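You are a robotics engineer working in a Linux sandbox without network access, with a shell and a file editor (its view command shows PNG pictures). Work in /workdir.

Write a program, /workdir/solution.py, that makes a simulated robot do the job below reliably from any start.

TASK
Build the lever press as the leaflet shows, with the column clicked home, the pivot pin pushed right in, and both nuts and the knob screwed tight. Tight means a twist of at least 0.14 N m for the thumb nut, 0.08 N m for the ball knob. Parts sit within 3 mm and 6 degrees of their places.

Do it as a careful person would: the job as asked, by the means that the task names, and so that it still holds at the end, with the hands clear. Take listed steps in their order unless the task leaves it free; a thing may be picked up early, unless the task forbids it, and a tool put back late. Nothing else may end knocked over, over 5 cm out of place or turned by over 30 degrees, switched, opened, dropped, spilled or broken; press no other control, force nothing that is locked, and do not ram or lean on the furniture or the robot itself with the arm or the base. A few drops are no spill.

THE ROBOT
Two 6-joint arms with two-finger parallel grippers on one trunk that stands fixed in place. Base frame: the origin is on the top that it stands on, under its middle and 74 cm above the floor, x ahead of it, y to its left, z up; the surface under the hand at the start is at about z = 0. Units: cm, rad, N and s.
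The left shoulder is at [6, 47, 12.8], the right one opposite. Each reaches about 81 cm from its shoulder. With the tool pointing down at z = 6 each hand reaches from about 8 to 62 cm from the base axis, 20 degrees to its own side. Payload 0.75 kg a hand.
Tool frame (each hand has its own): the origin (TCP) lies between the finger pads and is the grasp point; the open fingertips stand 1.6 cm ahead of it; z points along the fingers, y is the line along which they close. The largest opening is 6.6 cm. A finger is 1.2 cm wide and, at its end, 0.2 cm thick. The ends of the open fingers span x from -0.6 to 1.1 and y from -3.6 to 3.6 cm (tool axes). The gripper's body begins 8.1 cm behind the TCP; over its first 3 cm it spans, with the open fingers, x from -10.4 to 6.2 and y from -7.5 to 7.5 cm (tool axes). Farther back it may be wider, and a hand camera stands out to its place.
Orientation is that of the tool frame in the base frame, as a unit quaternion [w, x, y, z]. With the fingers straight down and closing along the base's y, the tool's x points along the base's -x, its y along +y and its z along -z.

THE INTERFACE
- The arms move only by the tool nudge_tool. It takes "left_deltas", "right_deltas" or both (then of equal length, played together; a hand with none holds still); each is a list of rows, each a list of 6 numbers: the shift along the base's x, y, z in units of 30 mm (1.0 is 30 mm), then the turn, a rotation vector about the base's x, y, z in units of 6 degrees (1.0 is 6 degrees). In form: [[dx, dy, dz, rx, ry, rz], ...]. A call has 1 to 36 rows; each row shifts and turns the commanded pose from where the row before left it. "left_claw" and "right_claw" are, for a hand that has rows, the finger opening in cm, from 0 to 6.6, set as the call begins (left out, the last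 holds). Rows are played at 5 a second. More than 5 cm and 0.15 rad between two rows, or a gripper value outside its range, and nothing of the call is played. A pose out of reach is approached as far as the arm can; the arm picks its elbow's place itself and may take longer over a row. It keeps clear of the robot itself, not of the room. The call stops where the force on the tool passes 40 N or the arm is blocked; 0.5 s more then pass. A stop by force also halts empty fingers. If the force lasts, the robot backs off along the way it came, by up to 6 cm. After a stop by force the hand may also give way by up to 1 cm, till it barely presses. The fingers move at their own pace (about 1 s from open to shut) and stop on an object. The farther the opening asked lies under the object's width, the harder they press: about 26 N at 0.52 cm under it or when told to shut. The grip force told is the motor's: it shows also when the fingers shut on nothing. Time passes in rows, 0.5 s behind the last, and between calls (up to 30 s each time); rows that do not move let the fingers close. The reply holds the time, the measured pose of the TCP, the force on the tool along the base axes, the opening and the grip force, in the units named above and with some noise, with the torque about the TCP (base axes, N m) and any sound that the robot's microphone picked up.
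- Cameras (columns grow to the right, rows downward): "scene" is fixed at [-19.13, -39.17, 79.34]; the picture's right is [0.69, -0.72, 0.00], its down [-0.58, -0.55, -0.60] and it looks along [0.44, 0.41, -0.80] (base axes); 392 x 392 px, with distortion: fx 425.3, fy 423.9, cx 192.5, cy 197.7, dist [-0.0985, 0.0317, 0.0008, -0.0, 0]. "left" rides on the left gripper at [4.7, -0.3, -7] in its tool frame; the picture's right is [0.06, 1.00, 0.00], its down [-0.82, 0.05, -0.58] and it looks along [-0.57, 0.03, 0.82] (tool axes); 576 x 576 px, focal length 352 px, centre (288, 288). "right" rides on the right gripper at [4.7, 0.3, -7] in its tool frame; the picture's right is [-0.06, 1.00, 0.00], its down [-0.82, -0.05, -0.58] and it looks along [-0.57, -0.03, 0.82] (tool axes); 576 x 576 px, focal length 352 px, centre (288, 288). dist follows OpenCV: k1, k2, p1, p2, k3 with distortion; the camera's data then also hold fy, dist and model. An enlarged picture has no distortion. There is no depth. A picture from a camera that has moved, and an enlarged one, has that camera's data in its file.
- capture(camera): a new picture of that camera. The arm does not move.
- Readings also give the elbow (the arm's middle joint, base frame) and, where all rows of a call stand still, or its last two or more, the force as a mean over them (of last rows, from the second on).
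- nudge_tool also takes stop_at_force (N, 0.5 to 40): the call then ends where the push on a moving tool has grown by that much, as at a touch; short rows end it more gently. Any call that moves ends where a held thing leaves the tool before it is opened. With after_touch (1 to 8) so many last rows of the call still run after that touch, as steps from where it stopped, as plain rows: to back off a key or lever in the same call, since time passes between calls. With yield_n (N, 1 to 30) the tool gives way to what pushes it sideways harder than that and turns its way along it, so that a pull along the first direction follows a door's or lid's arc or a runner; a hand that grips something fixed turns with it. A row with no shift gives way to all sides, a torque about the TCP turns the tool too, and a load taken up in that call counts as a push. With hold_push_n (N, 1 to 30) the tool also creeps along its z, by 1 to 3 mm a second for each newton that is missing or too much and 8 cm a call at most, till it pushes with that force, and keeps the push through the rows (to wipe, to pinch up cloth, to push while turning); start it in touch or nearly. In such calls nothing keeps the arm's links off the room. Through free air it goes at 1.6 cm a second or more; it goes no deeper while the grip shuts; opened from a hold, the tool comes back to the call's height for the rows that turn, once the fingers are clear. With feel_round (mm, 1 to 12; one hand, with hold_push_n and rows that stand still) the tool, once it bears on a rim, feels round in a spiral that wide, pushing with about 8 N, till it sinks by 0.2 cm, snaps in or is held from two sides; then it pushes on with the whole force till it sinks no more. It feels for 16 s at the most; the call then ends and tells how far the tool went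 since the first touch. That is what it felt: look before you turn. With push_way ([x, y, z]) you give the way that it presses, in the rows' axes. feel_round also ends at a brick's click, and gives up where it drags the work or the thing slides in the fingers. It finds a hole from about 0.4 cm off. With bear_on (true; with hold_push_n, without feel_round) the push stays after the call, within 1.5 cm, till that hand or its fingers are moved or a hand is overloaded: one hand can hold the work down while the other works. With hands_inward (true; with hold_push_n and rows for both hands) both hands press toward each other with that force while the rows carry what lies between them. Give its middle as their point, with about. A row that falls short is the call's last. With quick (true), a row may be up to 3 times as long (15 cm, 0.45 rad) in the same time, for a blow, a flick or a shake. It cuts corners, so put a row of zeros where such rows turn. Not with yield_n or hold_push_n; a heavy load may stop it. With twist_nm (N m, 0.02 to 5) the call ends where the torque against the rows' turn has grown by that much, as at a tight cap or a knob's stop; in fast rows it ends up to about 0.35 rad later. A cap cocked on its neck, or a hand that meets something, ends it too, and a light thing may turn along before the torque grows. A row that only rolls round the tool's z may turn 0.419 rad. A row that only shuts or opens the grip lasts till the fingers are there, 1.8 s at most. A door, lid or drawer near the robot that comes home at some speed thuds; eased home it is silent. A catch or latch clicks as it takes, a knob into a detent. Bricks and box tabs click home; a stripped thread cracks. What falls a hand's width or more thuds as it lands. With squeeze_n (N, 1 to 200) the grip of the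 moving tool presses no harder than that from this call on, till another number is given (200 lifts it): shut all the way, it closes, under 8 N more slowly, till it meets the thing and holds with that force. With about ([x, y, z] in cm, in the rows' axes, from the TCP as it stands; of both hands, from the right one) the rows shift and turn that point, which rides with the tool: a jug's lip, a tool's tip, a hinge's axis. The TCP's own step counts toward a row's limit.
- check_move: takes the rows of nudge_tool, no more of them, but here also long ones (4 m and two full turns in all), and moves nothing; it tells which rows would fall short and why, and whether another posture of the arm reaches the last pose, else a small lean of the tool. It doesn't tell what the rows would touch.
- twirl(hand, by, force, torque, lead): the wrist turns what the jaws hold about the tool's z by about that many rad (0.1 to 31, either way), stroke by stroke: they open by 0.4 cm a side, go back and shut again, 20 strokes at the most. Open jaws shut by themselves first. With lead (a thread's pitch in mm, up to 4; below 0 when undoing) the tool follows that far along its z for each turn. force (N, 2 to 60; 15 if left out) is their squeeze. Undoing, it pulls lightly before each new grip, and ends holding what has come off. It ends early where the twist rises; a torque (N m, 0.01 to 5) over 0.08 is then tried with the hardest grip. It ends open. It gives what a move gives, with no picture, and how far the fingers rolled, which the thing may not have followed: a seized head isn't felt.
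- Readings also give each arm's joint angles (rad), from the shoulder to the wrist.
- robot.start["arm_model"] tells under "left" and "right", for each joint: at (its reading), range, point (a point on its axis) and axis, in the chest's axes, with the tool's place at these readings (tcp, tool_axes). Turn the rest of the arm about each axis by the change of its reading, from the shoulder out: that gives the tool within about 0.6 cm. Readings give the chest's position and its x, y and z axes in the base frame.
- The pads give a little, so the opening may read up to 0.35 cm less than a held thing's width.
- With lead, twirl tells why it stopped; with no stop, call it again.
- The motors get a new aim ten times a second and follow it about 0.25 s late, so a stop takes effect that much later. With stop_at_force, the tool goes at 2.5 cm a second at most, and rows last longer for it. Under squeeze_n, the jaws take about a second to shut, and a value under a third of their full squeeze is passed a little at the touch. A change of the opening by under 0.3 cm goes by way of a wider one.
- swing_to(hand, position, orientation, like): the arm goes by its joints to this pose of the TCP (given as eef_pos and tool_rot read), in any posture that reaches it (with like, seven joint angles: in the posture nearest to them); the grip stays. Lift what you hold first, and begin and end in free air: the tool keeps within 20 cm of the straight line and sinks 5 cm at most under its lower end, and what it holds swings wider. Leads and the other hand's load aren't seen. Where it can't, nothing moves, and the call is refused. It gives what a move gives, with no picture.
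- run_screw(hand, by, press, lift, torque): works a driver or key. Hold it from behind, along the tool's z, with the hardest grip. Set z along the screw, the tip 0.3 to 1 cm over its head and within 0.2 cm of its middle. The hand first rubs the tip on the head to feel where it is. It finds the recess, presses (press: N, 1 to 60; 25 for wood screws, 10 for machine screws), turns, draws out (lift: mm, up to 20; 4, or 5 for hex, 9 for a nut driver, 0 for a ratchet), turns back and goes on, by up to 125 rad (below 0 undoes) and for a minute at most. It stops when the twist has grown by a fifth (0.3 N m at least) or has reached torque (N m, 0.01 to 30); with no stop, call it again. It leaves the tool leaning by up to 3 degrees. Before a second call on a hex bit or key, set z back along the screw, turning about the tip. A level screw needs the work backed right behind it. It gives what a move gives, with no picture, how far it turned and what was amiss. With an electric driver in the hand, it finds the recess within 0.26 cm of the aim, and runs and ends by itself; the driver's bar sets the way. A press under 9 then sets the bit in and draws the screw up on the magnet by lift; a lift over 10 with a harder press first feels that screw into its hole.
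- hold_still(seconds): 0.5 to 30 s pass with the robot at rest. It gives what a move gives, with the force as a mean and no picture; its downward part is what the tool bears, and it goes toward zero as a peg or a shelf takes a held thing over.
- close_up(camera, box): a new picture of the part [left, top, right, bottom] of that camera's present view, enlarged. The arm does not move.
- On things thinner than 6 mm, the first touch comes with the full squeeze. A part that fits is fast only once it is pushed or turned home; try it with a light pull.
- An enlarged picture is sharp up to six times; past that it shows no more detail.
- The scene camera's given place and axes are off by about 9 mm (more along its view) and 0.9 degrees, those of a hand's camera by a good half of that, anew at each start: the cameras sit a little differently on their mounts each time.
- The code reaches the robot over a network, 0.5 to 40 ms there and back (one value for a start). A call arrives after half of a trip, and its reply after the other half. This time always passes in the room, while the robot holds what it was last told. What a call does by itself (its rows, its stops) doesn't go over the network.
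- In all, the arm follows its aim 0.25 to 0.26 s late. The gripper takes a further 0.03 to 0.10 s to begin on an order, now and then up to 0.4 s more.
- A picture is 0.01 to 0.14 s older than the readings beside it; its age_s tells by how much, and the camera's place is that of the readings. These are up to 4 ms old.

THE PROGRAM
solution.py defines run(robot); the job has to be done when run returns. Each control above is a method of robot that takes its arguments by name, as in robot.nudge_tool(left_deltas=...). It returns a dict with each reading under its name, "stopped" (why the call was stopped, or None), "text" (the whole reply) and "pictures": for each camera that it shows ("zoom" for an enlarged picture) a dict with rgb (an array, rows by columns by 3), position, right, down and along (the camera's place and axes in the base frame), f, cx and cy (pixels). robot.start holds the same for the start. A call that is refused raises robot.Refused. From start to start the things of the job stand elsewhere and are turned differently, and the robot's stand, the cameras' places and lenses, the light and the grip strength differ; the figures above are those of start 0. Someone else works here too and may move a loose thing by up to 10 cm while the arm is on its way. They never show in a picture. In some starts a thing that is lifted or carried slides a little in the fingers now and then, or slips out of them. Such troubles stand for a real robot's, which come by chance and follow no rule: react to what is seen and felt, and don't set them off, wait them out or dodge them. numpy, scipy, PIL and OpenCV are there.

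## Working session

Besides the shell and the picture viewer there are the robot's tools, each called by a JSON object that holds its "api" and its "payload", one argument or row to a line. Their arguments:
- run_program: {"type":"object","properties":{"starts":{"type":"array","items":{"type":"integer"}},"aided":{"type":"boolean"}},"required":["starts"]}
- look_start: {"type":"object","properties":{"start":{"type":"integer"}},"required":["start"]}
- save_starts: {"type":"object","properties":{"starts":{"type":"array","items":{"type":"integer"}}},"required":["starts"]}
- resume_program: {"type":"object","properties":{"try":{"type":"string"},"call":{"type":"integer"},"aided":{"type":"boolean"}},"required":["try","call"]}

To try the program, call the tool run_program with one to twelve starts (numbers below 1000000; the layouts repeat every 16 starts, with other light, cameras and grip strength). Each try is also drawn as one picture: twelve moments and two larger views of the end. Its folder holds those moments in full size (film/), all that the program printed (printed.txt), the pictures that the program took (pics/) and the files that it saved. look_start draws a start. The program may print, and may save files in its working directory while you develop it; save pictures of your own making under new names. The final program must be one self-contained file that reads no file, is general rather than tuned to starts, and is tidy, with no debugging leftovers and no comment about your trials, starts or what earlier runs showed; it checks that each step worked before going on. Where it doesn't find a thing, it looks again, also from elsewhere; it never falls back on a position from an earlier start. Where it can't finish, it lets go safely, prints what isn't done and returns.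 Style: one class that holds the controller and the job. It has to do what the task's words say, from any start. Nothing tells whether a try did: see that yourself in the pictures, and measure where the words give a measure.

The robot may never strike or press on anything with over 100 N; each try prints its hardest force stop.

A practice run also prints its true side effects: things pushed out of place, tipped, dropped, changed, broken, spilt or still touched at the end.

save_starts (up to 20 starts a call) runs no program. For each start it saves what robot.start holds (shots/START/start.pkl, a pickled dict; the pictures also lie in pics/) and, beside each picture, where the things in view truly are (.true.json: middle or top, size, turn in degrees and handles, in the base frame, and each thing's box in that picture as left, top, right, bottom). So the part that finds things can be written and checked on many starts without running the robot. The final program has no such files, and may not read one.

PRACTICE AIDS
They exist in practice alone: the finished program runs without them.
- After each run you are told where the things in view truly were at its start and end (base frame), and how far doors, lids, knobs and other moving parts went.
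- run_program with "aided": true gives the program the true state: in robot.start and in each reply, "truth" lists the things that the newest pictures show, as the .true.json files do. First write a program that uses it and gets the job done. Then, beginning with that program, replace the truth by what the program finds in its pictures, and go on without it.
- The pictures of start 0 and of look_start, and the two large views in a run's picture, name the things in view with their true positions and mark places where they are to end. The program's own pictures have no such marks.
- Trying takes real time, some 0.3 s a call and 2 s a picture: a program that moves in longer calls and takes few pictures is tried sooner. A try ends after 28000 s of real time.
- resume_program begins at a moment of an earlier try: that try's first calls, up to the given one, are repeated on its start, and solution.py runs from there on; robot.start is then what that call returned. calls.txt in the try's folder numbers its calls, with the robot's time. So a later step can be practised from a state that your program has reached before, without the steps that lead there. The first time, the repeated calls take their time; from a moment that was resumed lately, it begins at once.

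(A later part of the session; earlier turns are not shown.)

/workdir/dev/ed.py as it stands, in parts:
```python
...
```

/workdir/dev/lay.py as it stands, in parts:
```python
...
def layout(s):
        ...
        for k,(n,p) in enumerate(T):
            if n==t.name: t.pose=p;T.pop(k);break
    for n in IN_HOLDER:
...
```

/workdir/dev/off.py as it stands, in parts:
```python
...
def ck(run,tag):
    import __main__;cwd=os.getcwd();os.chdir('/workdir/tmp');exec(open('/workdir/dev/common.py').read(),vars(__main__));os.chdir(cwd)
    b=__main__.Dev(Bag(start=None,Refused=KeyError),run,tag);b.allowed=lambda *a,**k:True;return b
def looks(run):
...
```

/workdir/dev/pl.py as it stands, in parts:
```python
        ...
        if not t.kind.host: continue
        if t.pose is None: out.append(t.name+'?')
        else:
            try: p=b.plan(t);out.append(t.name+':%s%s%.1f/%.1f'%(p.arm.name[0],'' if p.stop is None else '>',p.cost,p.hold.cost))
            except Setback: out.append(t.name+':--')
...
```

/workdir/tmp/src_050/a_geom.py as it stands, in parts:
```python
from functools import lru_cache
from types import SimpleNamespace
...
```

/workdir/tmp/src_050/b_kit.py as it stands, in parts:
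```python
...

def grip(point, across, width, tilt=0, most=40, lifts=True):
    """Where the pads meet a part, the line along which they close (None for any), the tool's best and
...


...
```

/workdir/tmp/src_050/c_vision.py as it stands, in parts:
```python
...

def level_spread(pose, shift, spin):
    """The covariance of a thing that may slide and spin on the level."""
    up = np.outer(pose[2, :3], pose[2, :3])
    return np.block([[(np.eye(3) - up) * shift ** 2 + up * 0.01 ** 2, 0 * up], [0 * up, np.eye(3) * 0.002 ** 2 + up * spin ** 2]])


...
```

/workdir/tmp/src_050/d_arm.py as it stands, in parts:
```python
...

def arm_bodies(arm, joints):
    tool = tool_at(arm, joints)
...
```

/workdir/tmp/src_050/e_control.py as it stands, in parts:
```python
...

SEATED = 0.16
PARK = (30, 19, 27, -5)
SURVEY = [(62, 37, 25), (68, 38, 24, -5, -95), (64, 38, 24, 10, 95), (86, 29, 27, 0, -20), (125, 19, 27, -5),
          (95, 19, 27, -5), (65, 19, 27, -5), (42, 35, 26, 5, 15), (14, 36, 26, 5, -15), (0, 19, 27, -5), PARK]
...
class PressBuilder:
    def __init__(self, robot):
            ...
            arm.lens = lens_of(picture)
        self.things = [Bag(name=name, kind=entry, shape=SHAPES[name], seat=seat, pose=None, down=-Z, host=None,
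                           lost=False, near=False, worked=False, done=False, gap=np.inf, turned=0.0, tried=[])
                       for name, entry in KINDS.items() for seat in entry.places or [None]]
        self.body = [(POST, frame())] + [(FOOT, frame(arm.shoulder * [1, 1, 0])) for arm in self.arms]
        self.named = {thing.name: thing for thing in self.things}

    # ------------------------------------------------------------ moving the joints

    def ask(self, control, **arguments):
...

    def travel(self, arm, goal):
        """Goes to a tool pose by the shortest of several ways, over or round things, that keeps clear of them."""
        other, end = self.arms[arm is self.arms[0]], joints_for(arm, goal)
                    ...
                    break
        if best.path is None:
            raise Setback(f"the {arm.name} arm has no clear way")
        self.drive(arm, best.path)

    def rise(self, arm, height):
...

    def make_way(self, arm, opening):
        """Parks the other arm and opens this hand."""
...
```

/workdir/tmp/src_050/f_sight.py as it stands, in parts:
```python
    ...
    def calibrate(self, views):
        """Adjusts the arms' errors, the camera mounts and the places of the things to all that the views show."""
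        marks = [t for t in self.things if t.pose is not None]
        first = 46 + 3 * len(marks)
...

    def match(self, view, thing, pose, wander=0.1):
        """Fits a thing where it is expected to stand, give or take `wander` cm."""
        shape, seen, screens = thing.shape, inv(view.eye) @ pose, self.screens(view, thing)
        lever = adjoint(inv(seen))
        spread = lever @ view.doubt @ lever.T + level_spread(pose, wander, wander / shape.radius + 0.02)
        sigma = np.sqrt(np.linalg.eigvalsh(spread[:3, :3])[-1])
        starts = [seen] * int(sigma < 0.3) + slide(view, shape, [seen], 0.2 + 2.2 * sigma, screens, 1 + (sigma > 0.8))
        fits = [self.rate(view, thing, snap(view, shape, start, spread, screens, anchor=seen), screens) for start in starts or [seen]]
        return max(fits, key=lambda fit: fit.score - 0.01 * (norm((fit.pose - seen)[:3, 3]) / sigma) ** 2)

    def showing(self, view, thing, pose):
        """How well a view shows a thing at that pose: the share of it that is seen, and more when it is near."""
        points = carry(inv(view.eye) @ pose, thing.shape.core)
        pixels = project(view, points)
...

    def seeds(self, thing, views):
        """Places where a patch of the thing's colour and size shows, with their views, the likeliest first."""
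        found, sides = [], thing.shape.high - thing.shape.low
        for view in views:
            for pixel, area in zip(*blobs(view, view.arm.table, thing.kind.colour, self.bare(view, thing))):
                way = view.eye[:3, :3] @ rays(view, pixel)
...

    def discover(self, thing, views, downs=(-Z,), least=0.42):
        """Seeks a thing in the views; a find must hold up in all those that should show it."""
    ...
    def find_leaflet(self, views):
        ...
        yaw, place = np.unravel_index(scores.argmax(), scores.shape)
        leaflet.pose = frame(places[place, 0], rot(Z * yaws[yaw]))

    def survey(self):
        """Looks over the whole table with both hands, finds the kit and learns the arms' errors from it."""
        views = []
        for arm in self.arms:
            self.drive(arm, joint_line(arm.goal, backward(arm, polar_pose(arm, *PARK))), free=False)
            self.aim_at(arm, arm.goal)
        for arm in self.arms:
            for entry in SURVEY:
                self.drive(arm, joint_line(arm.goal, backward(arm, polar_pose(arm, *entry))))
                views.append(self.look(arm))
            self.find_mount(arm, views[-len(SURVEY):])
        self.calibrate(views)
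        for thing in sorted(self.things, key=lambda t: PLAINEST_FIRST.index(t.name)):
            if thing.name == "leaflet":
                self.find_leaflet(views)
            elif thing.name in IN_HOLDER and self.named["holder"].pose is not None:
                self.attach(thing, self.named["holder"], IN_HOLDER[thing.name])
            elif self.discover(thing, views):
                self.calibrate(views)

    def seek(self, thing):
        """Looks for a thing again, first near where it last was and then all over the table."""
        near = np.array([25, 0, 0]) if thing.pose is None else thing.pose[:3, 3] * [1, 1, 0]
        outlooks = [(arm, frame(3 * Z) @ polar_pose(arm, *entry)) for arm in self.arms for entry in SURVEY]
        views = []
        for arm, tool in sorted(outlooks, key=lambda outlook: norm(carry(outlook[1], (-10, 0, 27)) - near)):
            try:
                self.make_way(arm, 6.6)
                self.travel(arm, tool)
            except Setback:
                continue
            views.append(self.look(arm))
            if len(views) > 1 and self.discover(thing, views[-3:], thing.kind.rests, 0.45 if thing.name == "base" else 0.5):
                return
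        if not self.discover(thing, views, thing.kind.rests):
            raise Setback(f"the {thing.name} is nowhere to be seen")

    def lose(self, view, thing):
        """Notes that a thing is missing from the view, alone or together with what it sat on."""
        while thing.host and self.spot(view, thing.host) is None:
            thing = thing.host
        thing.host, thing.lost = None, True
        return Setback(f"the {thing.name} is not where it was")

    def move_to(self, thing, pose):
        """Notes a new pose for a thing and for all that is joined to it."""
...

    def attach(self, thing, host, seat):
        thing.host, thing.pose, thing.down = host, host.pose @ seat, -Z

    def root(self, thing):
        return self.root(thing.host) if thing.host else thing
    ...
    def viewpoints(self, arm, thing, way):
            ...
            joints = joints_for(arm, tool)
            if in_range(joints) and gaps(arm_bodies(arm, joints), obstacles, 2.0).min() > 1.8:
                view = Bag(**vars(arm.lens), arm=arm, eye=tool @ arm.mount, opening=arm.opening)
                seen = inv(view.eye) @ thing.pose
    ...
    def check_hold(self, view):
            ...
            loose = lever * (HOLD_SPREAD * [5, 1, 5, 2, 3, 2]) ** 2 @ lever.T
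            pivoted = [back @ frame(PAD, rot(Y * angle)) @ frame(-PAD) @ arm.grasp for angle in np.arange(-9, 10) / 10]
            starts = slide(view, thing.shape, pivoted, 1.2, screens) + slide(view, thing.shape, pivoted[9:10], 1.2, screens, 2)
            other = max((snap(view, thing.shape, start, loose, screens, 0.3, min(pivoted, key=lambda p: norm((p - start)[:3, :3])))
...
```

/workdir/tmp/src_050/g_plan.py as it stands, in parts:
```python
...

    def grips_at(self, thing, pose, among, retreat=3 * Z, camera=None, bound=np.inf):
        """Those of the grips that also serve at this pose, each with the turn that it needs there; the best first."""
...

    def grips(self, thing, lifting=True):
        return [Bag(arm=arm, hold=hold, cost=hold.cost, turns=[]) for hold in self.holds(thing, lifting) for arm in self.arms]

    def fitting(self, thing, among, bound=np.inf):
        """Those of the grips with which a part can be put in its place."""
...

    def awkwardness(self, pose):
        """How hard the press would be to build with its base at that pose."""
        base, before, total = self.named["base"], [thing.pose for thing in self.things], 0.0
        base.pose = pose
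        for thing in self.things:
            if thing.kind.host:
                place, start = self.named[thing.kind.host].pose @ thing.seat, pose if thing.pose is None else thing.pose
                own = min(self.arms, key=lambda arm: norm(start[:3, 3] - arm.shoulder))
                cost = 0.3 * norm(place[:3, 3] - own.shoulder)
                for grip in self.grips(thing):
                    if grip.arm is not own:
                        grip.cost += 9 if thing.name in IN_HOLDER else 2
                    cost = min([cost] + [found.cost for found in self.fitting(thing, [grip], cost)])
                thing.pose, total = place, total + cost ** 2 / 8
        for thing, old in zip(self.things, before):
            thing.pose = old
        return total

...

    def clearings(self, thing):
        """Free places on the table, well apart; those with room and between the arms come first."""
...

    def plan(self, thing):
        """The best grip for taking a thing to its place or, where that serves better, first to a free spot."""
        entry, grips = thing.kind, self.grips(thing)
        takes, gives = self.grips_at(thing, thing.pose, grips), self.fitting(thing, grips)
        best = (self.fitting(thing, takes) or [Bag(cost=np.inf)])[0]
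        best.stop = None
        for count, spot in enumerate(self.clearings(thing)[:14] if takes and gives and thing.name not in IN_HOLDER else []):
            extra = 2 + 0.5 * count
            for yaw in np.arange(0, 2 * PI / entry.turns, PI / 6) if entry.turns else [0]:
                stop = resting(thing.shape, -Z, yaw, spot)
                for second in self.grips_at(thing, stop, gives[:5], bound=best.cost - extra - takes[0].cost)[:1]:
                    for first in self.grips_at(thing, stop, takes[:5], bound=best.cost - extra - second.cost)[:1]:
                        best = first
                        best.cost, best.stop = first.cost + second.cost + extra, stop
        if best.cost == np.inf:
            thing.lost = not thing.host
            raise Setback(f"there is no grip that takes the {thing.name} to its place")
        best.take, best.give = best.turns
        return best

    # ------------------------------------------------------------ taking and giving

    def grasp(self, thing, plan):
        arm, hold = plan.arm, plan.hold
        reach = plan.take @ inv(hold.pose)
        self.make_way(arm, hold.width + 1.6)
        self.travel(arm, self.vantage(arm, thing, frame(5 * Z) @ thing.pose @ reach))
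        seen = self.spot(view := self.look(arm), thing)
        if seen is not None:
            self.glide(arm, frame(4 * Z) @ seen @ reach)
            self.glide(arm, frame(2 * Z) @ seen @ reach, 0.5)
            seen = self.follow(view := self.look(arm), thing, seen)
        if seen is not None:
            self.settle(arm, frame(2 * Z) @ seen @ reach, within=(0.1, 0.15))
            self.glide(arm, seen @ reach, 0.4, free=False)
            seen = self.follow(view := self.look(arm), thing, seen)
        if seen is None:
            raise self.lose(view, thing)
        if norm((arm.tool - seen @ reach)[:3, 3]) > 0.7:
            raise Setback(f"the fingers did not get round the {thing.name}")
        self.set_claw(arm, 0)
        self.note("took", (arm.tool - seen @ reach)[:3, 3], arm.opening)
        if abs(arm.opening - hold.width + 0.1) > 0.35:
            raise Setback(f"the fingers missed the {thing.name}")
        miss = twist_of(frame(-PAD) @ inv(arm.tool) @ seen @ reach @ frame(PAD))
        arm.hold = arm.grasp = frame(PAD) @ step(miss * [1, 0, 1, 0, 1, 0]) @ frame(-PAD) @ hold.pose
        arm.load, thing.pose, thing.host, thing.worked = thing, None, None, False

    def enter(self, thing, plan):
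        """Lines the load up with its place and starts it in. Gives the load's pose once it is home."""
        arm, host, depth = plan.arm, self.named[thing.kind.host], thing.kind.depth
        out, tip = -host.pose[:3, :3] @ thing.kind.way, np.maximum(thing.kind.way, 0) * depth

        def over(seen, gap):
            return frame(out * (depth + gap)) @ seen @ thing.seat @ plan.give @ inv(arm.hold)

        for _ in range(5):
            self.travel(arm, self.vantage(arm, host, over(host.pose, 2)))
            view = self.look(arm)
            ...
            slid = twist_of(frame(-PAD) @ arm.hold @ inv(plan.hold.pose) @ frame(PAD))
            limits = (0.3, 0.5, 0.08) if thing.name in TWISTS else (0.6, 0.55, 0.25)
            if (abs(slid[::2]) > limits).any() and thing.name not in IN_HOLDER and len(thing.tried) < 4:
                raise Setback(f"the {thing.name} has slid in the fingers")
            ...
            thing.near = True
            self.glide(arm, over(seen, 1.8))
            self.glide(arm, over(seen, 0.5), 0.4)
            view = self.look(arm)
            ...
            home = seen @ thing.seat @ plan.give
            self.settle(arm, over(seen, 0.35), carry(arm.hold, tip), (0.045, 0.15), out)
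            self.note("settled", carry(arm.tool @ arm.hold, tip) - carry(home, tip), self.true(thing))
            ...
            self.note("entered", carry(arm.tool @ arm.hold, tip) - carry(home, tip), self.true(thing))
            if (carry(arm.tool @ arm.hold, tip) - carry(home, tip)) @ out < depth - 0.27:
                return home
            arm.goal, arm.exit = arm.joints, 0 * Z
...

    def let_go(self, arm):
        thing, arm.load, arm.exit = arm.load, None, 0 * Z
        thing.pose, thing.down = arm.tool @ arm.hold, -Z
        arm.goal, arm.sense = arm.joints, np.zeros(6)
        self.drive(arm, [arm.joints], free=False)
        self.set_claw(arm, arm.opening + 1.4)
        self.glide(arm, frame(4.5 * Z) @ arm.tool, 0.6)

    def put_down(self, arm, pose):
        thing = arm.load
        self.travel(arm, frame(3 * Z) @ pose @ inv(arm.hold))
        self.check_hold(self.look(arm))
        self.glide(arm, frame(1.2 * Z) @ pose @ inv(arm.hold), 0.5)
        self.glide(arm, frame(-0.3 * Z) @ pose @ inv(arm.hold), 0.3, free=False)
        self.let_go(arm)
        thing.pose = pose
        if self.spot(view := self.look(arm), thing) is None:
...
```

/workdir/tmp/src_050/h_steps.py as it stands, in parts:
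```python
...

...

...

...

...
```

```bash
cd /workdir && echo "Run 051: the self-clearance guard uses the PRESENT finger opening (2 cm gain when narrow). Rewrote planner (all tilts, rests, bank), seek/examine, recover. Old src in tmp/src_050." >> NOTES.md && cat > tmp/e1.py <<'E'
exec(open('/workdir/dev/ed.py').read())
s=open('/workdir/src/b_kit.py').read()
s=s[:s.index('def grip(point')]+'''def grip(point, across, width, tilt=0, blind=(0, 0)):
    """Where the pads meet a part, the line along which they close, the tool's best tilt about that line
    in degrees, and the tilts at which the part would hide itself from the hand's camera."""
    return Bag(point=np.array(point, float), across=across, width=width, tilt=tilt, blind=blind)


def kind(colour, turns, grips=(), host=None, places=(), depth=0.0, way=-Z, camera=None, hover=0.35, falls=()):
    """A part: its turns of symmetry (0 if round), its places on its host, how deep and which way it goes in,
    the side of the host from which that is best watched, how far out it is lined up, and the sides on which
    it can come to lie when it falls."""
    spins = [turn(Z * angle) for angle in np.linspace(0, 2 * PI, turns or 24, endpoint=False)]
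    return Bag(colour=colour, turns=turns, spins=spins, grips=grips, host=host, places=[frame(p) for p in places],
               depth=depth, way=way, camera=camera, hover=hover, rests=[-Z, *falls])


def slant(degrees):
    """The way down as a part sees it when it has tipped by that much about its y."""
    return rot(-Y * degrees * DEG) @ -Z


KINDS = {
    "base": kind("green", 1, [grip((-6, 0, 2.3), X, 4.4)]),
    "plate": kind("dark", 2, [grip((0, 0, 0.8), X, 4), grip((1.565, 0, 0.8), X, 0.87)], "base", [(0.5, 0, 1.4)], 2.3),
    "nut": kind("steel", 0, [grip((0, 0, z), X, 2.2) for z in (0.9, 0.5)], "plate", [(0, -3.2, 1), (0, 3.2, 1)], 1.3,
                falls=[X, Z]),
    "nest": kind("yellow", 2, [grip((0, 0, z), *side) for z in (1.95, 1.15) for side in ((X, 2.2), (Y, 3.6))],
                 "plate", [(0, 0, 0)], 1.0, hover=1.6, falls=[X, Y, Z]),
    "guard": kind("yellow", 2, [grip((0, 0, 5), X, 0.5), grip((0.45, 0, 3.6), Y, 5.6)], "base", [(6.45, 0, 1.4)], 1.4,
                  falls=[X]),
    "column": kind("steel", 4, [grip((0, 0, 10.2), X, 1.6), grip((0, 0, 5.5), X, 2.4)], "base", [(-6, 0, 1.4)], 2.4,
                   camera=-X, falls=[X]),
    "head": kind("green", 1, [grip((2.7, 0, 7.4), Y, 2.8), grip((2.7, 0, 4.2), X, 2.2), grip((2.7, 0, 3.4), Y, 2.8)],
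                 "column", [(0, 0, 9)], 2.25, camera=-X, falls=[Y, -Y, slant(125), slant(-118)]),
    "bush": kind("yellow", 0, [grip((0, 0, z), X, 2.6) for z in (3.1, 2.7)], "head", [(6.5, 0, 0)], 2.4, camera=X,
                 falls=[slant(80.3), Z]),
    "spring": kind("blue", 0, [grip((0, 0, z), X, 2) for z in (1.4, 1.1)], "head", [(6.5, 0, 3.2)], 0.5, camera=X,
                   falls=[X]),
    "ram": kind("steel", 0, [grip((0, 0, 9.2), X, 2.2, -8, (0, 50)), grip((0, 0, 6.6), X, 1, -8, (0, 50))],
                "head", [(6.5, 0, -3.2)], 8.6, camera=X, falls=[slant(86)]),
    "lever": kind("red", 1, [grip((3.5, 0, 1.2), Y, 1.2), grip((5.9, 0, 1.03), Z, 1.95, 90)], "head", [(2.7, 0, 6.4)], 2.0,
                  camera=-X, falls=[Y, -Y]),
    "pin": kind("steel", 1, [grip((0, -1.1, 0.05), X, 2, 15), grip((0, 0.65, 0), Y, 4.9)], "head", [(2.7, -1.4, 7.6)], 3.1,
                way=Y, camera=-Y, falls=[-Y]),
    "knob": kind("dark", 0, [grip((0, 0, 1.25), X, 2.9)], "lever", [(9.95, 0, 2)], 1.2, camera=X),
    "holder": kind("wood", 1),
    "leaflet": kind("steel", 1),
}
PLAINEST_FIRST = "base leaflet head lever holder spring nest bush knob plate column pin nut ram guard".split()
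AHEAD = frame((0.55, 0, 0.2), rot(Y * 4 * DEG))
TWISTS = {"nut": 0.14, "knob": 0.08}
IN_HOLDER = {"ram": frame((-2.6, 0, 0.4)), "guard": frame((2.6, 0, 0.4))}


def resting(shape, down, yaw, place):
    """The pose of a shape that lies on the table with its middle over that place."""
    axes = rot(Z * yaw) @ (rot(X * PI) if down[2] > 0.99 else rot(swing(down, -Z)))
    return frame([*(place[:2] - (axes @ shape.middle)[:2]), -(shape.corners @ axes[2]).min()], axes)


def leanings(turns):
    """Ways down, about 20 degrees apart, for a part that leans on something."""
    return [rot(Z * yaw) @ slant(tip) for tip in range(20, 180, 20)
            for yaw in (np.arange(0, 2 * PI / turns, 0.4 / np.sin(tip * DEG)) if turns else [0])]
'''
open('/workdir/src/b_kit.py','w').write(s)

meth('d_','arm_bodies','''
def arm_bodies(arm, joints, opening=None):
    tool = tool_at(arm, joints)
    load = [(arm.load.shape, tool @ arm.hold)] if arm.load else []
    return [*hand_bodies(tool, opening or arm.opening), (LINK, links(arm, joints)[1]), *load]


def off_table(tool, opening):
    """Whether the hand keeps off the table; the fingertips may just touch it."""
    return all(carry(pose, shape.corners)[:, 2].min() > (-0.15 if shape in FINGERS else 0.5)
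               for shape, pose in hand_bodies(tool, opening))


def pivot(vector):
    """A turn about the middle of the pads."""
    return frame(PAD, rot(vector)) @ frame(-PAD)


@lru_cache
def holds(name):
    """Ways to hold a part. Each has the part's pose in the tool's frame and tells how the part can rest when held so."""
    entry, shape, found = KINDS[name], SHAPES[name], []
    rests = [resting(shape, down, 0, 0 * Z) for down in entry.rests]
    for rank, way in enumerate(entry.grips):
        for across in (way.across, -way.across)[:1 + (entry.turns == 1 or way.point[:2].any())]:
            for tilt in (0, 8, -8, 16, -16, *range(30, 181, 10), *range(-30, -180, -10)):
                ahead = rot(across * tilt * DEG) @ (-X if across[2] else -Z)
                tool = frame(way.point, np.column_stack([np.cross(across, ahead), across, ahead]))
                tool, opening = tool @ frame(-PAD * [tilt != 0 or name not in TWISTS, 1, 1]), min(way.width + 1.5, 6.6)
                if not way.blind[0] < tilt < way.blind[1] and gaps(hand_bodies(tool, way.width + 0.6), [(shape, frame())]) > 0:
                    lies = {k for k, pose in enumerate(rests) if any(off_table(pose @ spin @ tool, opening) for spin in entry.spins)}
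                    found.append(Bag(pose=inv(tool), width=way.width, opening=opening, tilt=tilt, rank=rank, lies=lies,
                                     askew=abs(abs(tilt) - way.tilt if across[2] else tilt - way.tilt)))
    return found
''')

# ---- controller
sub('e_','''        self.things = [Bag(name=name, kind=entry, shape=SHAPES[name], seat=seat, pose=None, down=-Z, host=None,
                           lost=False, near=False, worked=False, done=False, gap=np.inf, turned=0.0, tried=[])
                       for name, entry in KINDS.items() for seat in entry.places or [None]]
''','''        self.things = [Bag(name=name, kind=entry, shape=SHAPES[name], seat=seat, pose=UNSEEN, host=None,
                           lost=True, near=False, worked=False, done=False, gap=np.inf, turned=0.0, tried=[])
                       for name, entry in KINDS.items() for seat in entry.places or [None]]
        self.parts = [thing for thing in self.things if thing.kind.host]
''')
sub('e_','''        self.named = {thing.name: thing for thing in self.things}
''','''        self.named = {thing.name: thing for thing in self.things}
        for name, seat in IN_HOLDER.items():
            self.attach(self.named[name], self.named["holder"], seat)
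''')
sub('e_','SEATED = 0.16\n','SEATED = 0.16\nUNSEEN = frame((25, 0, -100))\n')
sub('e_','''    def travel(self, arm, goal):
        """Goes to a tool pose by the shortest of several ways, over or round things, that keeps clear of them."""''','''    def route(self, arm, goal):
        """The shortest of several ways to a tool pose, over or round things, that keeps clear of them; or None."""''')
sub('e_','''        if best.path is None:
            raise Setback(f"the {arm.name} arm has no clear way")
        self.drive(arm, best.path)
''','''        return best.path

    def travel(self, arm, goal):
        path = self.route(arm, goal)
        if path is None:
            raise Setback(f"the {arm.name} arm has no clear way")
        self.drive(arm, path)
''')
meth('e_','make_way','''
    def make_way(self, arm):
        self.park(self.arms[arm is self.arms[0]])
''')

# ---- sight
sub('f_','marks = [t for t in self.things if t.pose is not None]','marks = [thing for thing in self.things if not self.root(thing).lost]')
meth('f_','match','''
    def match(self, view, thing, pose, wander=0.1):
        """Fits a thing where it is expected to stand, give or take `wander` cm."""
        shape, seen, screens = thing.shape, inv(view.eye) @ pose, self.screens(view, thing)
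        if thing.lost and not thing.host:
            screens += [(rider.shape, seen @ inv(thing.pose) @ rider.pose) for rider in self.family(thing) if rider is not thing]
        lever = adjoint(inv(seen))
        spread = lever @ view.doubt @ lever.T + level_spread(pose, wander, wander / shape.radius + 0.02)
        sigma = np.sqrt(np.linalg.eigvalsh(spread[:3, :3])[-1])
        starts = [seen] * int(sigma < 0.3) + slide(view, shape, [seen], 0.2 + 2.2 * sigma, screens, 1 + (sigma > 0.8))
        fits = [self.rate(view, thing, snap(view, shape, start, spread, screens, anchor=seen), screens) for start in starts or [seen]]
        return max(fits, key=lambda fit: fit.score - 0.01 * (norm((fit.pose - seen)[:3, 3]) / sigma) ** 2)
''')
sub('f_','''    def seeds(self, thing, views):
        """Places where a patch of the thing's colour and size shows, with their views, the likeliest first."""''','''    def seeds(self, thing, views, *floors):
        """Places on the table or the floors where a patch of the thing's colour and size shows, with their views."""''')
sub('f_','self.bare(view, thing))):','self.bare(view, thing, *floors))):')
meth('f_','guess','''
    def guesses(self, view, thing, place, downs, lean):
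        """Likely poses of a thing near that place with one of those sides down, give or take `lean`; the best first."""
        shape, back, screens, eye = thing.shape, inv(view.eye), self.screens(view, thing), view.eye[:3, 3]
        found = []
        for down in downs:
            turns = thing.kind.turns if abs(down[2]) > 0.99 else 1
            yaws = np.arange(0, 2 * PI / turns, min(0.3, 0.9 / shape.radius)) if turns else [0]
            poses = [back @ resting(shape, down, yaw, place) for yaw in yaws]
            height, best = carry(view.eye @ poses[0], shape.middle)[2], Bag(score=0)
            for start in slide(view, shape, poses, 0.6 + 0.4 * shape.radius, screens):
                start = along_ray(view.eye @ start, shape.middle, eye, height)
                lever = adjoint(inv(back @ start))
                spread = lever @ view.doubt @ lever.T + level_spread(start, 1.0, 0.15, lean)
                fit = self.rate(view, thing, snap(view, shape, back @ start, spread, screens, 0.4), screens)
                best = fit if fit.score > best.score else best
            if best.score:
                pose = view.eye @ best.pose
                pose = grounded(shape, pose, -pose[2, :3] if lean else down, eye)
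                found += [(best.score, pose), (best.score, half_turned(shape, pose))][:1 + (turns == 1)]
        return sorted(found, key=lambda entry: -entry[0])[:8]

    def lodged(self, thing, pose, eye, floors):
        """Draws a pose toward the eye until it no longer cuts into one of the floors."""
        for _ in range(30):
            if not floors or gaps([(thing.shape, pose)], [(floor.shape, floor.pose) for floor in floors]).min() > -0.2:
                break
            pose = frame(0.25 * unit(eye - carry(pose, thing.shape.middle))) @ pose
        return pose

    def support(self, thing, pose, views, wander):
        """How well the views that should show a thing at that pose bear it out. A pose that explains more edges is worth more."""
        shares = [(self.showing(view, thing, pose), view) for view in views]
        fits = [(share, view, self.match(view, thing, pose, wander)) for share, view in shares if share > 0]
        total = sum(share for share, _, _ in fits) + 2
        score = (sum(share * fit.score for share, _, fit in fits) + 0.6) / total
        length = sum(share * fit.length for share, _, fit in fits) / total
        return Bag(pose=pose, fits=fits, score=score, worth=(score - 0.25) * length ** 0.5)
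''')
meth('f_','discover','''
    def discover(self, thing, views, seeds, downs=(-Z,), floors=(), lean=0.0):
        """The pose, near one of the seeds or where the thing last was, that the views bear out best."""
        best, tried = self.support(thing, thing.pose, views, 0.3), []
        for view, place in seeds:
            if best.score > 0.62 and (len(downs) == 1 or len(tried) > 2):
                break
            if sum(norm(place - other) < 1.5 for other in tried) < 2 + (len(downs) > 1):
                tried.append(place)
                wander = 0.15 + 40 * np.sqrt(view.doubt[3, 3] + view.doubt[4, 4])
                for score, pose in self.guesses(view, thing, place, downs, lean):
                    if score > max(best.score - 0.1, 0.33):
                        find = self.support(thing, self.lodged(thing, pose, view.eye[:3, 3], floors), views, wander)
                        same = norm(carry(find.pose, thing.shape.middle) - carry(best.pose, thing.shape.middle)) < 2
                        best = max(best, find, key=lambda f: f.worth if same and len(downs) > 1 else f.score)
        return best
''')
sub('c_','''def level_spread(pose, shift, spin):
    """The covariance of a thing that may slide and spin on the level."""''','''def level_spread(pose, shift, spin, lean=0.0):
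    """The covariance of a thing that may slide and spin on the level, and lean."""''')
sub('c_','''    return np.block([[(np.eye(3) - up) * shift ** 2 + up * 0.01 ** 2, 0 * up], [0 * up, np.eye(3) * 0.002 ** 2 + up * spin ** 2]])''',
'''    return np.block([[(np.eye(3) - up) * shift ** 2 + up * (0.01 + 8 * lean) ** 2, 0 * up],
                     [0 * up, np.eye(3) * (0.002 + lean) ** 2 + up * spin ** 2]])''')
sub('f_','        leaflet.pose = frame(places[place, 0], rot(Z * yaws[yaw]))','        leaflet.pose, leaflet.lost = frame(places[place, 0], rot(Z * yaws[yaw])), False')
meth('f_','survey','''
    def survey(self):
        """Looks over the whole table with both hands, finds the kit and learns the arms' errors from it."""
        views = []
        for arm in self.arms:
            self.drive(arm, joint_line(arm.goal, backward(arm, polar_pose(arm, *PARK))), free=False)
            self.aim_at(arm, arm.goal)
        for arm in self.arms:
            for entry in SURVEY:
                with suppress(Setback):
                    self.drive(arm, joint_line(arm.goal, backward(arm, polar_pose(arm, *entry))))
                views.append(self.look(arm))
            self.find_mount(arm, views[-len(SURVEY):])
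        self.calibrate(views)
        for thing in sorted(self.things, key=lambda t: PLAINEST_FIRST.index(t.name)):
            if thing.name == "leaflet":
                self.find_leaflet(views)
            elif thing.name in IN_HOLDER:
                self.attach(thing, thing.host, IN_HOLDER[thing.name])
            elif (find := self.discover(thing, views, self.seeds(thing, views)[:40])).score > 0.42:
                self.adopt(thing, find)
                for _, view, fit in find.fits:
                    view.fits += [(thing, fit)] * int(fit.score > 0.45)
                self.calibrate(views)

    def adopt(self, thing, find):
        self.note("found", thing.name, round(find.score, 2), carry(find.pose, thing.shape.middle), find.pose[2, :3])
        self.move_to(thing, find.pose)
        thing.lost = False

    def look_from(self, arm, tool):
        """A view from that tool pose, between the open fingers; None if there is no way there."""
        self.make_way(arm)
        path = self.route(arm, tool)
        if path:
            self.drive(arm, path)
            if arm.claw < 6.6:
                self.set_claw(arm, 6.6, 2)
            return self.look(arm)

    def views_of(self, thing, way):
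        """Takes views of a thing from three sides, first from where a shift along that way shows best."""
        middle, eyes = carry(thing.pose, thing.shape.middle), []
        for arm in sorted(self.arms, key=lambda a: norm(a.tool[:3, 3] - middle)):
            for tool in self.viewpoints(arm, thing, way):
                eye = unit((tool @ arm.mount)[:3, 3] - middle)
                if all(norm(eye - other) > 0.6 for other in eyes) and (view := self.look_from(arm, tool)):
                    eyes.append(eye)
                    yield view
                if len(eyes) == 3:
                    return

    def examine(self, thing, floors):
        """Looks closely at where a thing seems to be, and finds whether and how it lies there."""
        views, middle = list(self.views_of(thing, thing.pose[2, :3])), carry(thing.pose, thing.shape.middle)
        seeds = [seed for seed in self.seeds(thing, views, *floors) if norm((seed[1] - middle)[:2]) < 3 + thing.shape.radius]
        find = self.discover(thing, views, seeds[:6], thing.kind.rests, floors)
        self.note("examined", thing.name, round(find.score, 2), carry(find.pose, thing.shape.middle), find.pose[2, :3])
        if find.score < 0.62 and thing.kind.host:
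            leaning = self.discover(thing, views, seeds[:2], leanings(thing.kind.turns), floors, 0.12)
            self.note("leaning", thing.name, round(leaning.score, 2), carry(leaning.pose, thing.shape.middle), leaning.pose[2, :3])
            find = leaning if leaning.score > find.score + 0.07 else find
        for _, view, fit in find.fits:
            self.note(view, thing, fit, find.pose)
        return find
''')
meth('f_','seek','''
    def seek(self, thing):
        """Looks for a thing again, first near where it last was and then all over the table."""
        floors = [t for t in self.things if t.name in ("base", "holder") and thing.kind.host and not t.lost]
        outlooks = [(arm, frame(3 * Z) @ polar_pose(arm, *entry)) for arm in self.arms for entry in SURVEY]
        best, views, examined = Bag(score=0.45, pose=thing.pose), [], []
        for arm, tool in sorted(outlooks, key=lambda outlook: norm((carry(outlook[1], (-10, 0, 27)) - thing.pose[:3, 3])[:2])):
            if best.score > 0.58:
                break
            if view := self.look_from(arm, tool):
                views.append(view)
                seeds = [seed for seed in self.seeds(thing, [view], *floors) if all(norm(seed[1] - old) > 2.5 for old in examined)]
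                hint = self.discover(thing, views[-2:], seeds[:6], thing.kind.rests, floors)
                place = carry(hint.pose, thing.shape.middle)
                if hint.score > 0.36 and all(norm(place - old) > 2.5 for old in examined):
                    examined.append(place)
                    self.move_to(thing, hint.pose)
                    best = max(best, self.examine(thing, floors), key=lambda find: find.score)
        self.move_to(thing, best.pose)
        if best.score == 0.45:
            raise Setback(f"the {thing.name} is nowhere to be seen")
        self.adopt(thing, best)
''')
meth('f_','lose','''
    def lose(self, view, thing):
        """Notes that a thing is missing from the view, alone or together with what it sat on."""
        while thing.host and (thing.done or self.spot(view, thing.host) is None):
            thing = thing.host
        thing.host, thing.lost = None, True
        return Setback(f"the {thing.name} is not where it was")
''')
meth('f_','attach','''
    def attach(self, thing, host, seat):
        thing.host, thing.pose, thing.lost = host, host.pose @ seat, False
''')
sub('f_','if in_range(joints) and gaps(arm_bodies(arm, joints), obstacles, 2.0).min() > 1.8:\n                view = Bag(**vars(arm.lens), arm=arm, eye=tool @ arm.mount, opening=arm.opening)',
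 'if in_range(joints) and gaps(arm_bodies(arm, joints, 6.6), obstacles, 2.0).min() > 1.8:\n                view = Bag(**vars(arm.lens), arm=arm, eye=tool @ arm.mount, opening=6.6)')
meth('f_','inspect','''
    def inspect(self, thing):
        """Measures how far a part is from home, from further sides if the first view leaves doubt."""
        self.attach(thing, self.named[thing.kind.host], thing.seat)
        found = [np.inf]
        for view in self.views_of(thing, X if thing.name == "lever" else thing.kind.way):
            found.append(self.shortfall(view, thing))
            if found[-1] < SEATED or np.isfinite(found).sum() > 1:
                break
        thing.gap = min(found)
        thing.lost, thing.done = thing.gap == np.inf, thing.worked and thing.gap < SEATED + 0.04 * len(thing.tried[1:4])
        self.note("gap", np.array(found[1:]), self.true(thing))
        if not thing.lost and not thing.done:
            thing.pose = thing.pose @ thing.offset
''')
sub('f_','pivoted = [back @ frame(PAD, rot(Y * angle)) @ frame(-PAD) @ arm.grasp for angle in np.arange(-9, 10) / 10]','pivoted = [back @ pivot(Y * angle) @ arm.grasp for angle in np.arange(-15, 16) / 10]')
sub('f_','pivoted[9:10]','[back @ arm.grasp]')
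sub('a_','from functools import lru_cache','from contextlib import suppress\nfrom functools import lru_cache')

# ---- plan
meth('g_','holds','''
    def grips(self, thing):
        """Each arm with each hold on a thing, the best first. Weight that hangs off the pads would turn it in them."""
        found, weight = [], carry(inv(frame()), thing.shape.core.mean(0))
        for hold in holds(thing.name):
            overhang = abs(np.cross(carry(hold.pose, weight) - PAD, hold.pose[:3, :3] @ thing.pose[2, :3])[1])
            cost = 0.7 * hold.rank + 0.04 * hold.askew + 0.6 * overhang + 0.7 * thing.tried.count((hold.rank, hold.tilt))
            found += [Bag(arm=arm, hold=hold, cost=cost, turns=[]) for arm in self.arms]
        return sorted(found, key=lambda grip: grip.cost)
'''.replace('carry(inv(frame()), thing.shape.core.mean(0))','thing.shape.core.mean(0)'))
meth('g_','stance','''
    def stance(self, arm, thing, hold, pose, retreat=3 * Z, camera=None, banks=(0,)):
        """The best of the like turns in which a thing at that pose can be held, with room to come and go."""
        options, obstacles = [], self.scenery(thing)
        for spin, bank in [(spin, bank) for spin in thing.kind.spins for bank in banks]:
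            tool = pose @ spin @ inv(hold.pose) @ pivot(X * bank)
            if tool[2, 2] < 0.1 and off_table(tool, hold.opening):
                tools = [tool, frame(retreat) @ tool, frame(retreat + 2 * Z) @ tool, tool @ frame(-4 * Z)]
                joints = np.array([joints_for(arm, each) for each in tools])
                if in_range(joints):
                    aside = 0 if camera is None else 2 * (1 - tool[:3, 0] @ camera)
                    options.append(Bag(cost=strain(joints) + 0.03 * joints[0, 5] ** 2 + aside + 3 * abs(tool[2, 1]),
                                       pose=tool @ hold.pose, tools=tools))
        best = Bag(cost=np.inf)
        for option in sorted(options, key=lambda o: o.cost):
            if option.cost >= best.cost:
                break
            hands = [hand_bodies(tool, hold.opening - 0.1) for tool in option.tools]
            fingers = gaps([body for hand in hands for body in hand[:2]], obstacles).min()
            palm = gaps([body for hand in hands for body in hand[2:]], obstacles + [(TABLE, frame())]).min()
            option.cost += max(1.2 - fingers, 0) * 2 + max(2 - palm, 0) * 2
            if fingers > 0.1 and palm > 0.5 and option.cost < best.cost:
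                if gaps(hands[0], self.body[1:], 10.0).min() < 9:
                    option.cost += self.squeeze(arm, option.tools, hold.opening)
                best = option if option.cost < best.cost else best
        return best

    def squeeze(self, arm, tools, opening):
        """The cost of tool poses so near the arm's foot that the robot barely allows them, or not at all."""
        if not arm.load and abs(arm.claw - opening) > 0.3:
            self.set_claw(arm, opening)
        inward = unit((arm.shoulder - tools[0][:3, 3]) * [1, 1, 0])
        over = joint_line(arm.goal, drawn_in(arm, tools[-1], 24, 70), 5)
        for cost, margin in ((np.inf, -0.3 * Z), (3, 0.6 * (inward - Z))):
            if not self.allowed(arm, over + [joints_for(arm, frame(margin) @ tool) for tool in tools[::-1]], alone=True):
                return cost
        return 0
''')
meth('g_','grips_at','''
    def grips_at(self, thing, pose, among, bound=np.inf, count=12, **demands):
        """The best of the grips that also serve at this pose, each with the turn that it needs there."""
        found = []
        for grip in among:
            if grip.cost < bound:
                stance = self.stance(grip.arm, thing, grip.hold, pose, **demands)
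                if grip.cost + stance.cost < bound:
                    found.append(Bag(arm=grip.arm, hold=grip.hold, cost=grip.cost + stance.cost,
                                     turns=[*grip.turns, inv(pose) @ stance.pose]))
                    found = sorted(found, key=lambda each: each.cost)[:count]
                    bound = found[-1].cost if len(found) == count else bound
        return found
''')
sub('g_','''    def grips(self, thing, lifting=True):
        return [Bag(arm=arm, hold=hold, cost=hold.cost, turns=[]) for hold in self.holds(thing, lifting) for arm in self.arms]

''','')
meth('g_','fitting','''
    def fitting(self, thing, among, bound=np.inf, count=6):
        """The best of the grips with which a part can be put in its place, with that place in the hand's view."""
        host, entry, fit = self.named[thing.kind.host], thing.kind, []
        axes, mouth = host.pose[:3, :3], np.maximum(entry.way, 0) * entry.depth + 2 * entry.way
        for grip in among:
            arm, hold = grip.arm, grip.hold
            pixel = project(arm.lens, carry(inv(arm.mount) @ hold.pose, mouth))
            if (abs(pixel / arm.lens.size - 0.5) < 0.42).all() and (thing.name not in TWISTS or hold.tilt == hold.rank == 0):
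                fit.append(Bag(arm=arm, hold=hold, turns=grip.turns,
                               cost=grip.cost + 2 * hold.rank + 0.04 * hold.askew + (hold.askew / 25) ** 2))
        return self.grips_at(thing, host.pose @ thing.seat, sorted(fit, key=lambda grip: grip.cost), bound, count,
                             retreat=-axes @ entry.way * (entry.depth + 0.3),
                             camera=None if entry.camera is None else axes @ entry.camera)
''')
meth('g_','awkwardness','''
    def awkwardness(self, pose):
        """How hard the press would be to build with its base at that pose."""
        base, before, total = self.named["base"], [thing.pose for thing in self.things], 0.0
        base.pose = pose
        for thing in self.parts:
            own = min(self.arms, key=lambda arm: norm(thing.pose[:3, 3] - arm.shoulder))
            thing.pose = self.named[thing.kind.host].pose @ thing.seat
            grips = [grip for grip in self.grips(thing) if grip.hold.askew < 50]
            for grip in grips:
                grip.cost += (grip.arm is not own) * (9 if thing.name in IN_HOLDER else 2)
            cost = 0.3 * norm(thing.pose[:3, 3] - own.shoulder)
            total += min([cost] + [found.cost for found in self.fitting(thing, grips, cost, 1)]) ** 2 / 8
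        for thing, old in zip(self.things, before):
            thing.pose = old
        return total
''')
meth('g_','clearings','''
    def clearings(self, thing, down):
        """Poses in which a thing can lie on a free spot with that side down, each with a cost.
        Spots with room round them and between the arms come first."""
        shape, obstacles, spots = thing.shape, self.scenery(thing), []
        radius = norm(carry(resting(shape, down, 0, 0 * Z), shape.corners)[:, :2], axis=1).max()
        disc = make_shape([lathe(0, 0, (0.5, radius), (8, radius), sides=12)], spacing=0.6)
        places = [np.array([x, y, 0.0]) for x in range(8, 42, 3) for y in range(-33, 34, 3)]
        rooms = [gaps([(disc, frame(place))], obstacles).min() for place in places]
        costs = [max(norm(place - arm.shoulder) for arm in self.arms) - 3 * room for place, room in zip(places, rooms)]
        for k in np.argsort(costs):
            if rooms[k] > 0.8 and all(norm(places[k] - other) > 5 + 0.2 * len(spots) for other in spots):
                spots.append(places[k])
        turns = thing.kind.turns if abs(down[2]) > 0.99 else 1
        return [(0.4 * rank, resting(shape, down, yaw, spot)) for rank, spot in enumerate(spots)
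                for yaw in (np.arange(0, 2 * PI / turns, PI / 6) if turns else [0])]

    def relay(self, thing, rest, takes, onward, best):
        """Improves on a plan, if it can, by laying the thing down where one of the onward grips can take it up."""
        takes = [grip for grip in takes if rest in grip.hold.lies][:5]
        for extra, stop in self.clearings(thing, thing.kind.rests[rest]) if takes and onward else []:
            extra += 8 if thing.name in IN_HOLDER else 2
            for second in self.grips_at(thing, stop, onward, best.cost - extra - takes[0].cost, 1):
                for best in self.grips_at(thing, stop, takes, best.cost - extra - second.cost, 1):
                    best.cost, best.stop = best.cost + second.cost + extra, stop
        return best
''')
meth('g_','plan','''
    def plan(self, thing):
        """The best grip for taking a part to its place or, where that serves better, first to a free spot,
        on which it is stood up or at least laid more handily."""
        grips = self.grips(thing)
        for banks in ((0,), (-0.2, 0.2)):
            takes = self.grips_at(thing, thing.pose, grips, count=16, banks=banks)
            best = (self.fitting(thing, takes, count=1) or [Bag(cost=np.inf)])[0]
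            best.stop = None
            for rest in range(len(thing.kind.rests)):
                if rest == 0 or best.cost == np.inf:
                    there = [grip for grip in grips if rest in grip.hold.lies]
                    standing = [grip for grip in there if rest and 0 in grip.hold.lies]
                    best = self.relay(thing, rest, takes, standing or self.fitting(thing, there), best)
            if best.cost < np.inf:
                best.take, best.give = best.turns
                return best
        thing.lost = not thing.host
        raise Setback(f"there is no grip that takes the {thing.name} to its place")
''')
meth('g_','grasp','''
    def grasp(self, thing, plan):
        arm, hold = plan.arm, plan.hold
        reach = plan.take @ inv(hold.pose)
        self.make_way(arm)
        self.set_claw(arm, hold.opening, 2)
        self.travel(arm, self.vantage(arm, thing, thing.pose @ reach @ frame(-5 * Z)))
        seen = self.spot(view := self.look(arm), thing)
        if seen is not None:
            self.glide(arm, seen @ reach @ frame(-4 * Z))
            self.glide(arm, seen @ reach @ frame(-2 * Z), 0.5)
            seen = self.follow(view := self.look(arm), thing, seen)
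        if seen is not None:
            self.settle(arm, seen @ reach @ frame(-2 * Z), within=(0.1, 0.15))
            self.glide(arm, seen @ reach, 0.4, free=False)
            seen = self.follow(view := self.look(arm), thing, seen)
        if seen is None:
            raise self.lose(view, thing)
        if norm((arm.tool - seen @ reach)[:3, 3]) < 0.7:
            self.set_claw(arm, 0)
        self.note("took", (arm.tool - seen @ reach)[:3, 3], arm.opening)
        if abs(arm.opening - hold.width + 0.1) > 0.35:
            thing.lost = not thing.host
            raise Setback(f"the fingers missed the {thing.name}")
        miss = twist_of(frame(-PAD) @ inv(arm.tool) @ seen @ reach @ frame(PAD))
        arm.hold = arm.grasp = frame(PAD) @ step(miss * [1, 0, 1, 0, 1, 0]) @ frame(-PAD) @ hold.pose
        arm.load, thing.pose, thing.host, thing.worked = thing, None, None, False

    def lift(self, arm):
        """Raises the load until it hangs free, even if it swings down, and looks how it lies in the fingers."""
        longest = norm(carry(arm.hold, arm.load.shape.corners) - PAD, axis=1).max()
        upright = (arm.tool @ arm.hold)[2, 2] > 0.9
        self.glide(arm, frame(max(4.5, 0 if upright else longest + 1 - arm.tool[2, 3]) * Z) @ arm.tool)
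        self.check_hold(self.look(arm))
''')
sub('g_','''        out, tip = -host.pose[:3, :3] @ thing.kind.way, np.maximum(thing.kind.way, 0) * depth
''','''        out, tip, hover = -host.pose[:3, :3] @ thing.kind.way, np.maximum(thing.kind.way, 0) * depth, thing.kind.hover
''')
sub('g_','over(host.pose, 2)','over(host.pose, hover + 1.65)')
sub('g_','over(seen, 1.8)','over(seen, hover + 1.45)')
sub('g_','over(seen, 0.5), 0.4','over(seen, hover + 0.15), 0.4')
sub('g_','over(seen, 0.35)','over(seen, hover)')
sub('g_','''            limits = (0.3, 0.5, 0.08) if thing.name in TWISTS else (0.6, 0.55, 0.25)
            if (abs(slid[::2]) > limits).any() and thing.name not in IN_HOLDER and len(thing.tried) < 4:''','''            limits = (0.3, 0.5, 0.08) if thing.name in TWISTS else (1.5, 1.5, 0.5) if thing.name in IN_HOLDER else (0.6, 0.55, 0.25)
            if (abs(slid[::2]) > limits).any() and len(thing.tried) < 5:''')
sub('g_','''            if (carry(arm.tool @ arm.hold, tip) - carry(home, tip)) @ out < depth - 0.27:
                return home''','''            pose = arm.tool @ arm.hold
            if (carry(pose, tip) - carry(home, tip)) @ out < depth - 0.27 and norm(rotvec(inv(home) @ pose)) < 0.1:
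                return home''')
meth('g_','let_go','''
    def let_go(self, arm):
        thing, arm.load, arm.exit = arm.load, None, 0 * Z
        thing.pose, arm.goal, arm.sense = arm.tool @ arm.hold, arm.joints, np.zeros(6)
        self.drive(arm, [arm.joints], free=False)
        self.set_claw(arm, arm.opening + 1.4)
        self.glide(arm, arm.tool @ frame(-4.5 * Z), 0.6)

    def refuge(self, arm, *stops):
        """A pose in which the load can be put down as it is held: one of the stops, or on a free spot, upright if possible."""
        thing, hold = arm.load, Bag(pose=arm.hold, opening=min(arm.opening + 1.5, 6.6))
        for down in (None, *thing.kind.rests, arm.hold[2, :3]):
            best = Bag(cost=12, pose=None)
            for extra, stop in [(0, stop) for stop in stops] if down is None else self.clearings(thing, down):
                if extra < best.cost:
                    stance = self.stance(arm, thing, hold, frame(0.3 * Z) @ stop)
                    stance.cost += extra
                    best = stance if stance.cost < best.cost else best
            if best.pose is not None:
                return frame(-0.3 * Z) @ best.pose
        raise Setback(f"there is nowhere to put the {thing.name} down")
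''')
meth('g_','put_down','''
    def put_down(self, arm, *stops):
        thing = arm.load
        for _ in range(3):
            pose, hold = self.refuge(arm, *stops), arm.hold
            self.travel(arm, frame(3 * Z) @ pose @ inv(hold))
            self.check_hold(self.look(arm))
            if norm(rotvec(inv(hold) @ arm.hold)) < 0.1:
                hold = arm.hold
                break
        thing.near = False
        self.glide(arm, frame(1.2 * Z) @ pose @ inv(hold), 0.5)
        self.glide(arm, frame(-0.3 * Z) @ pose @ inv(hold), 0.3, free=False)
        self.let_go(arm)
        thing.pose = pose
        if self.spot(view := self.look(arm), thing) is None:
            raise self.lose(view, thing)
''')

# ---- steps
meth('h_','refuge','')
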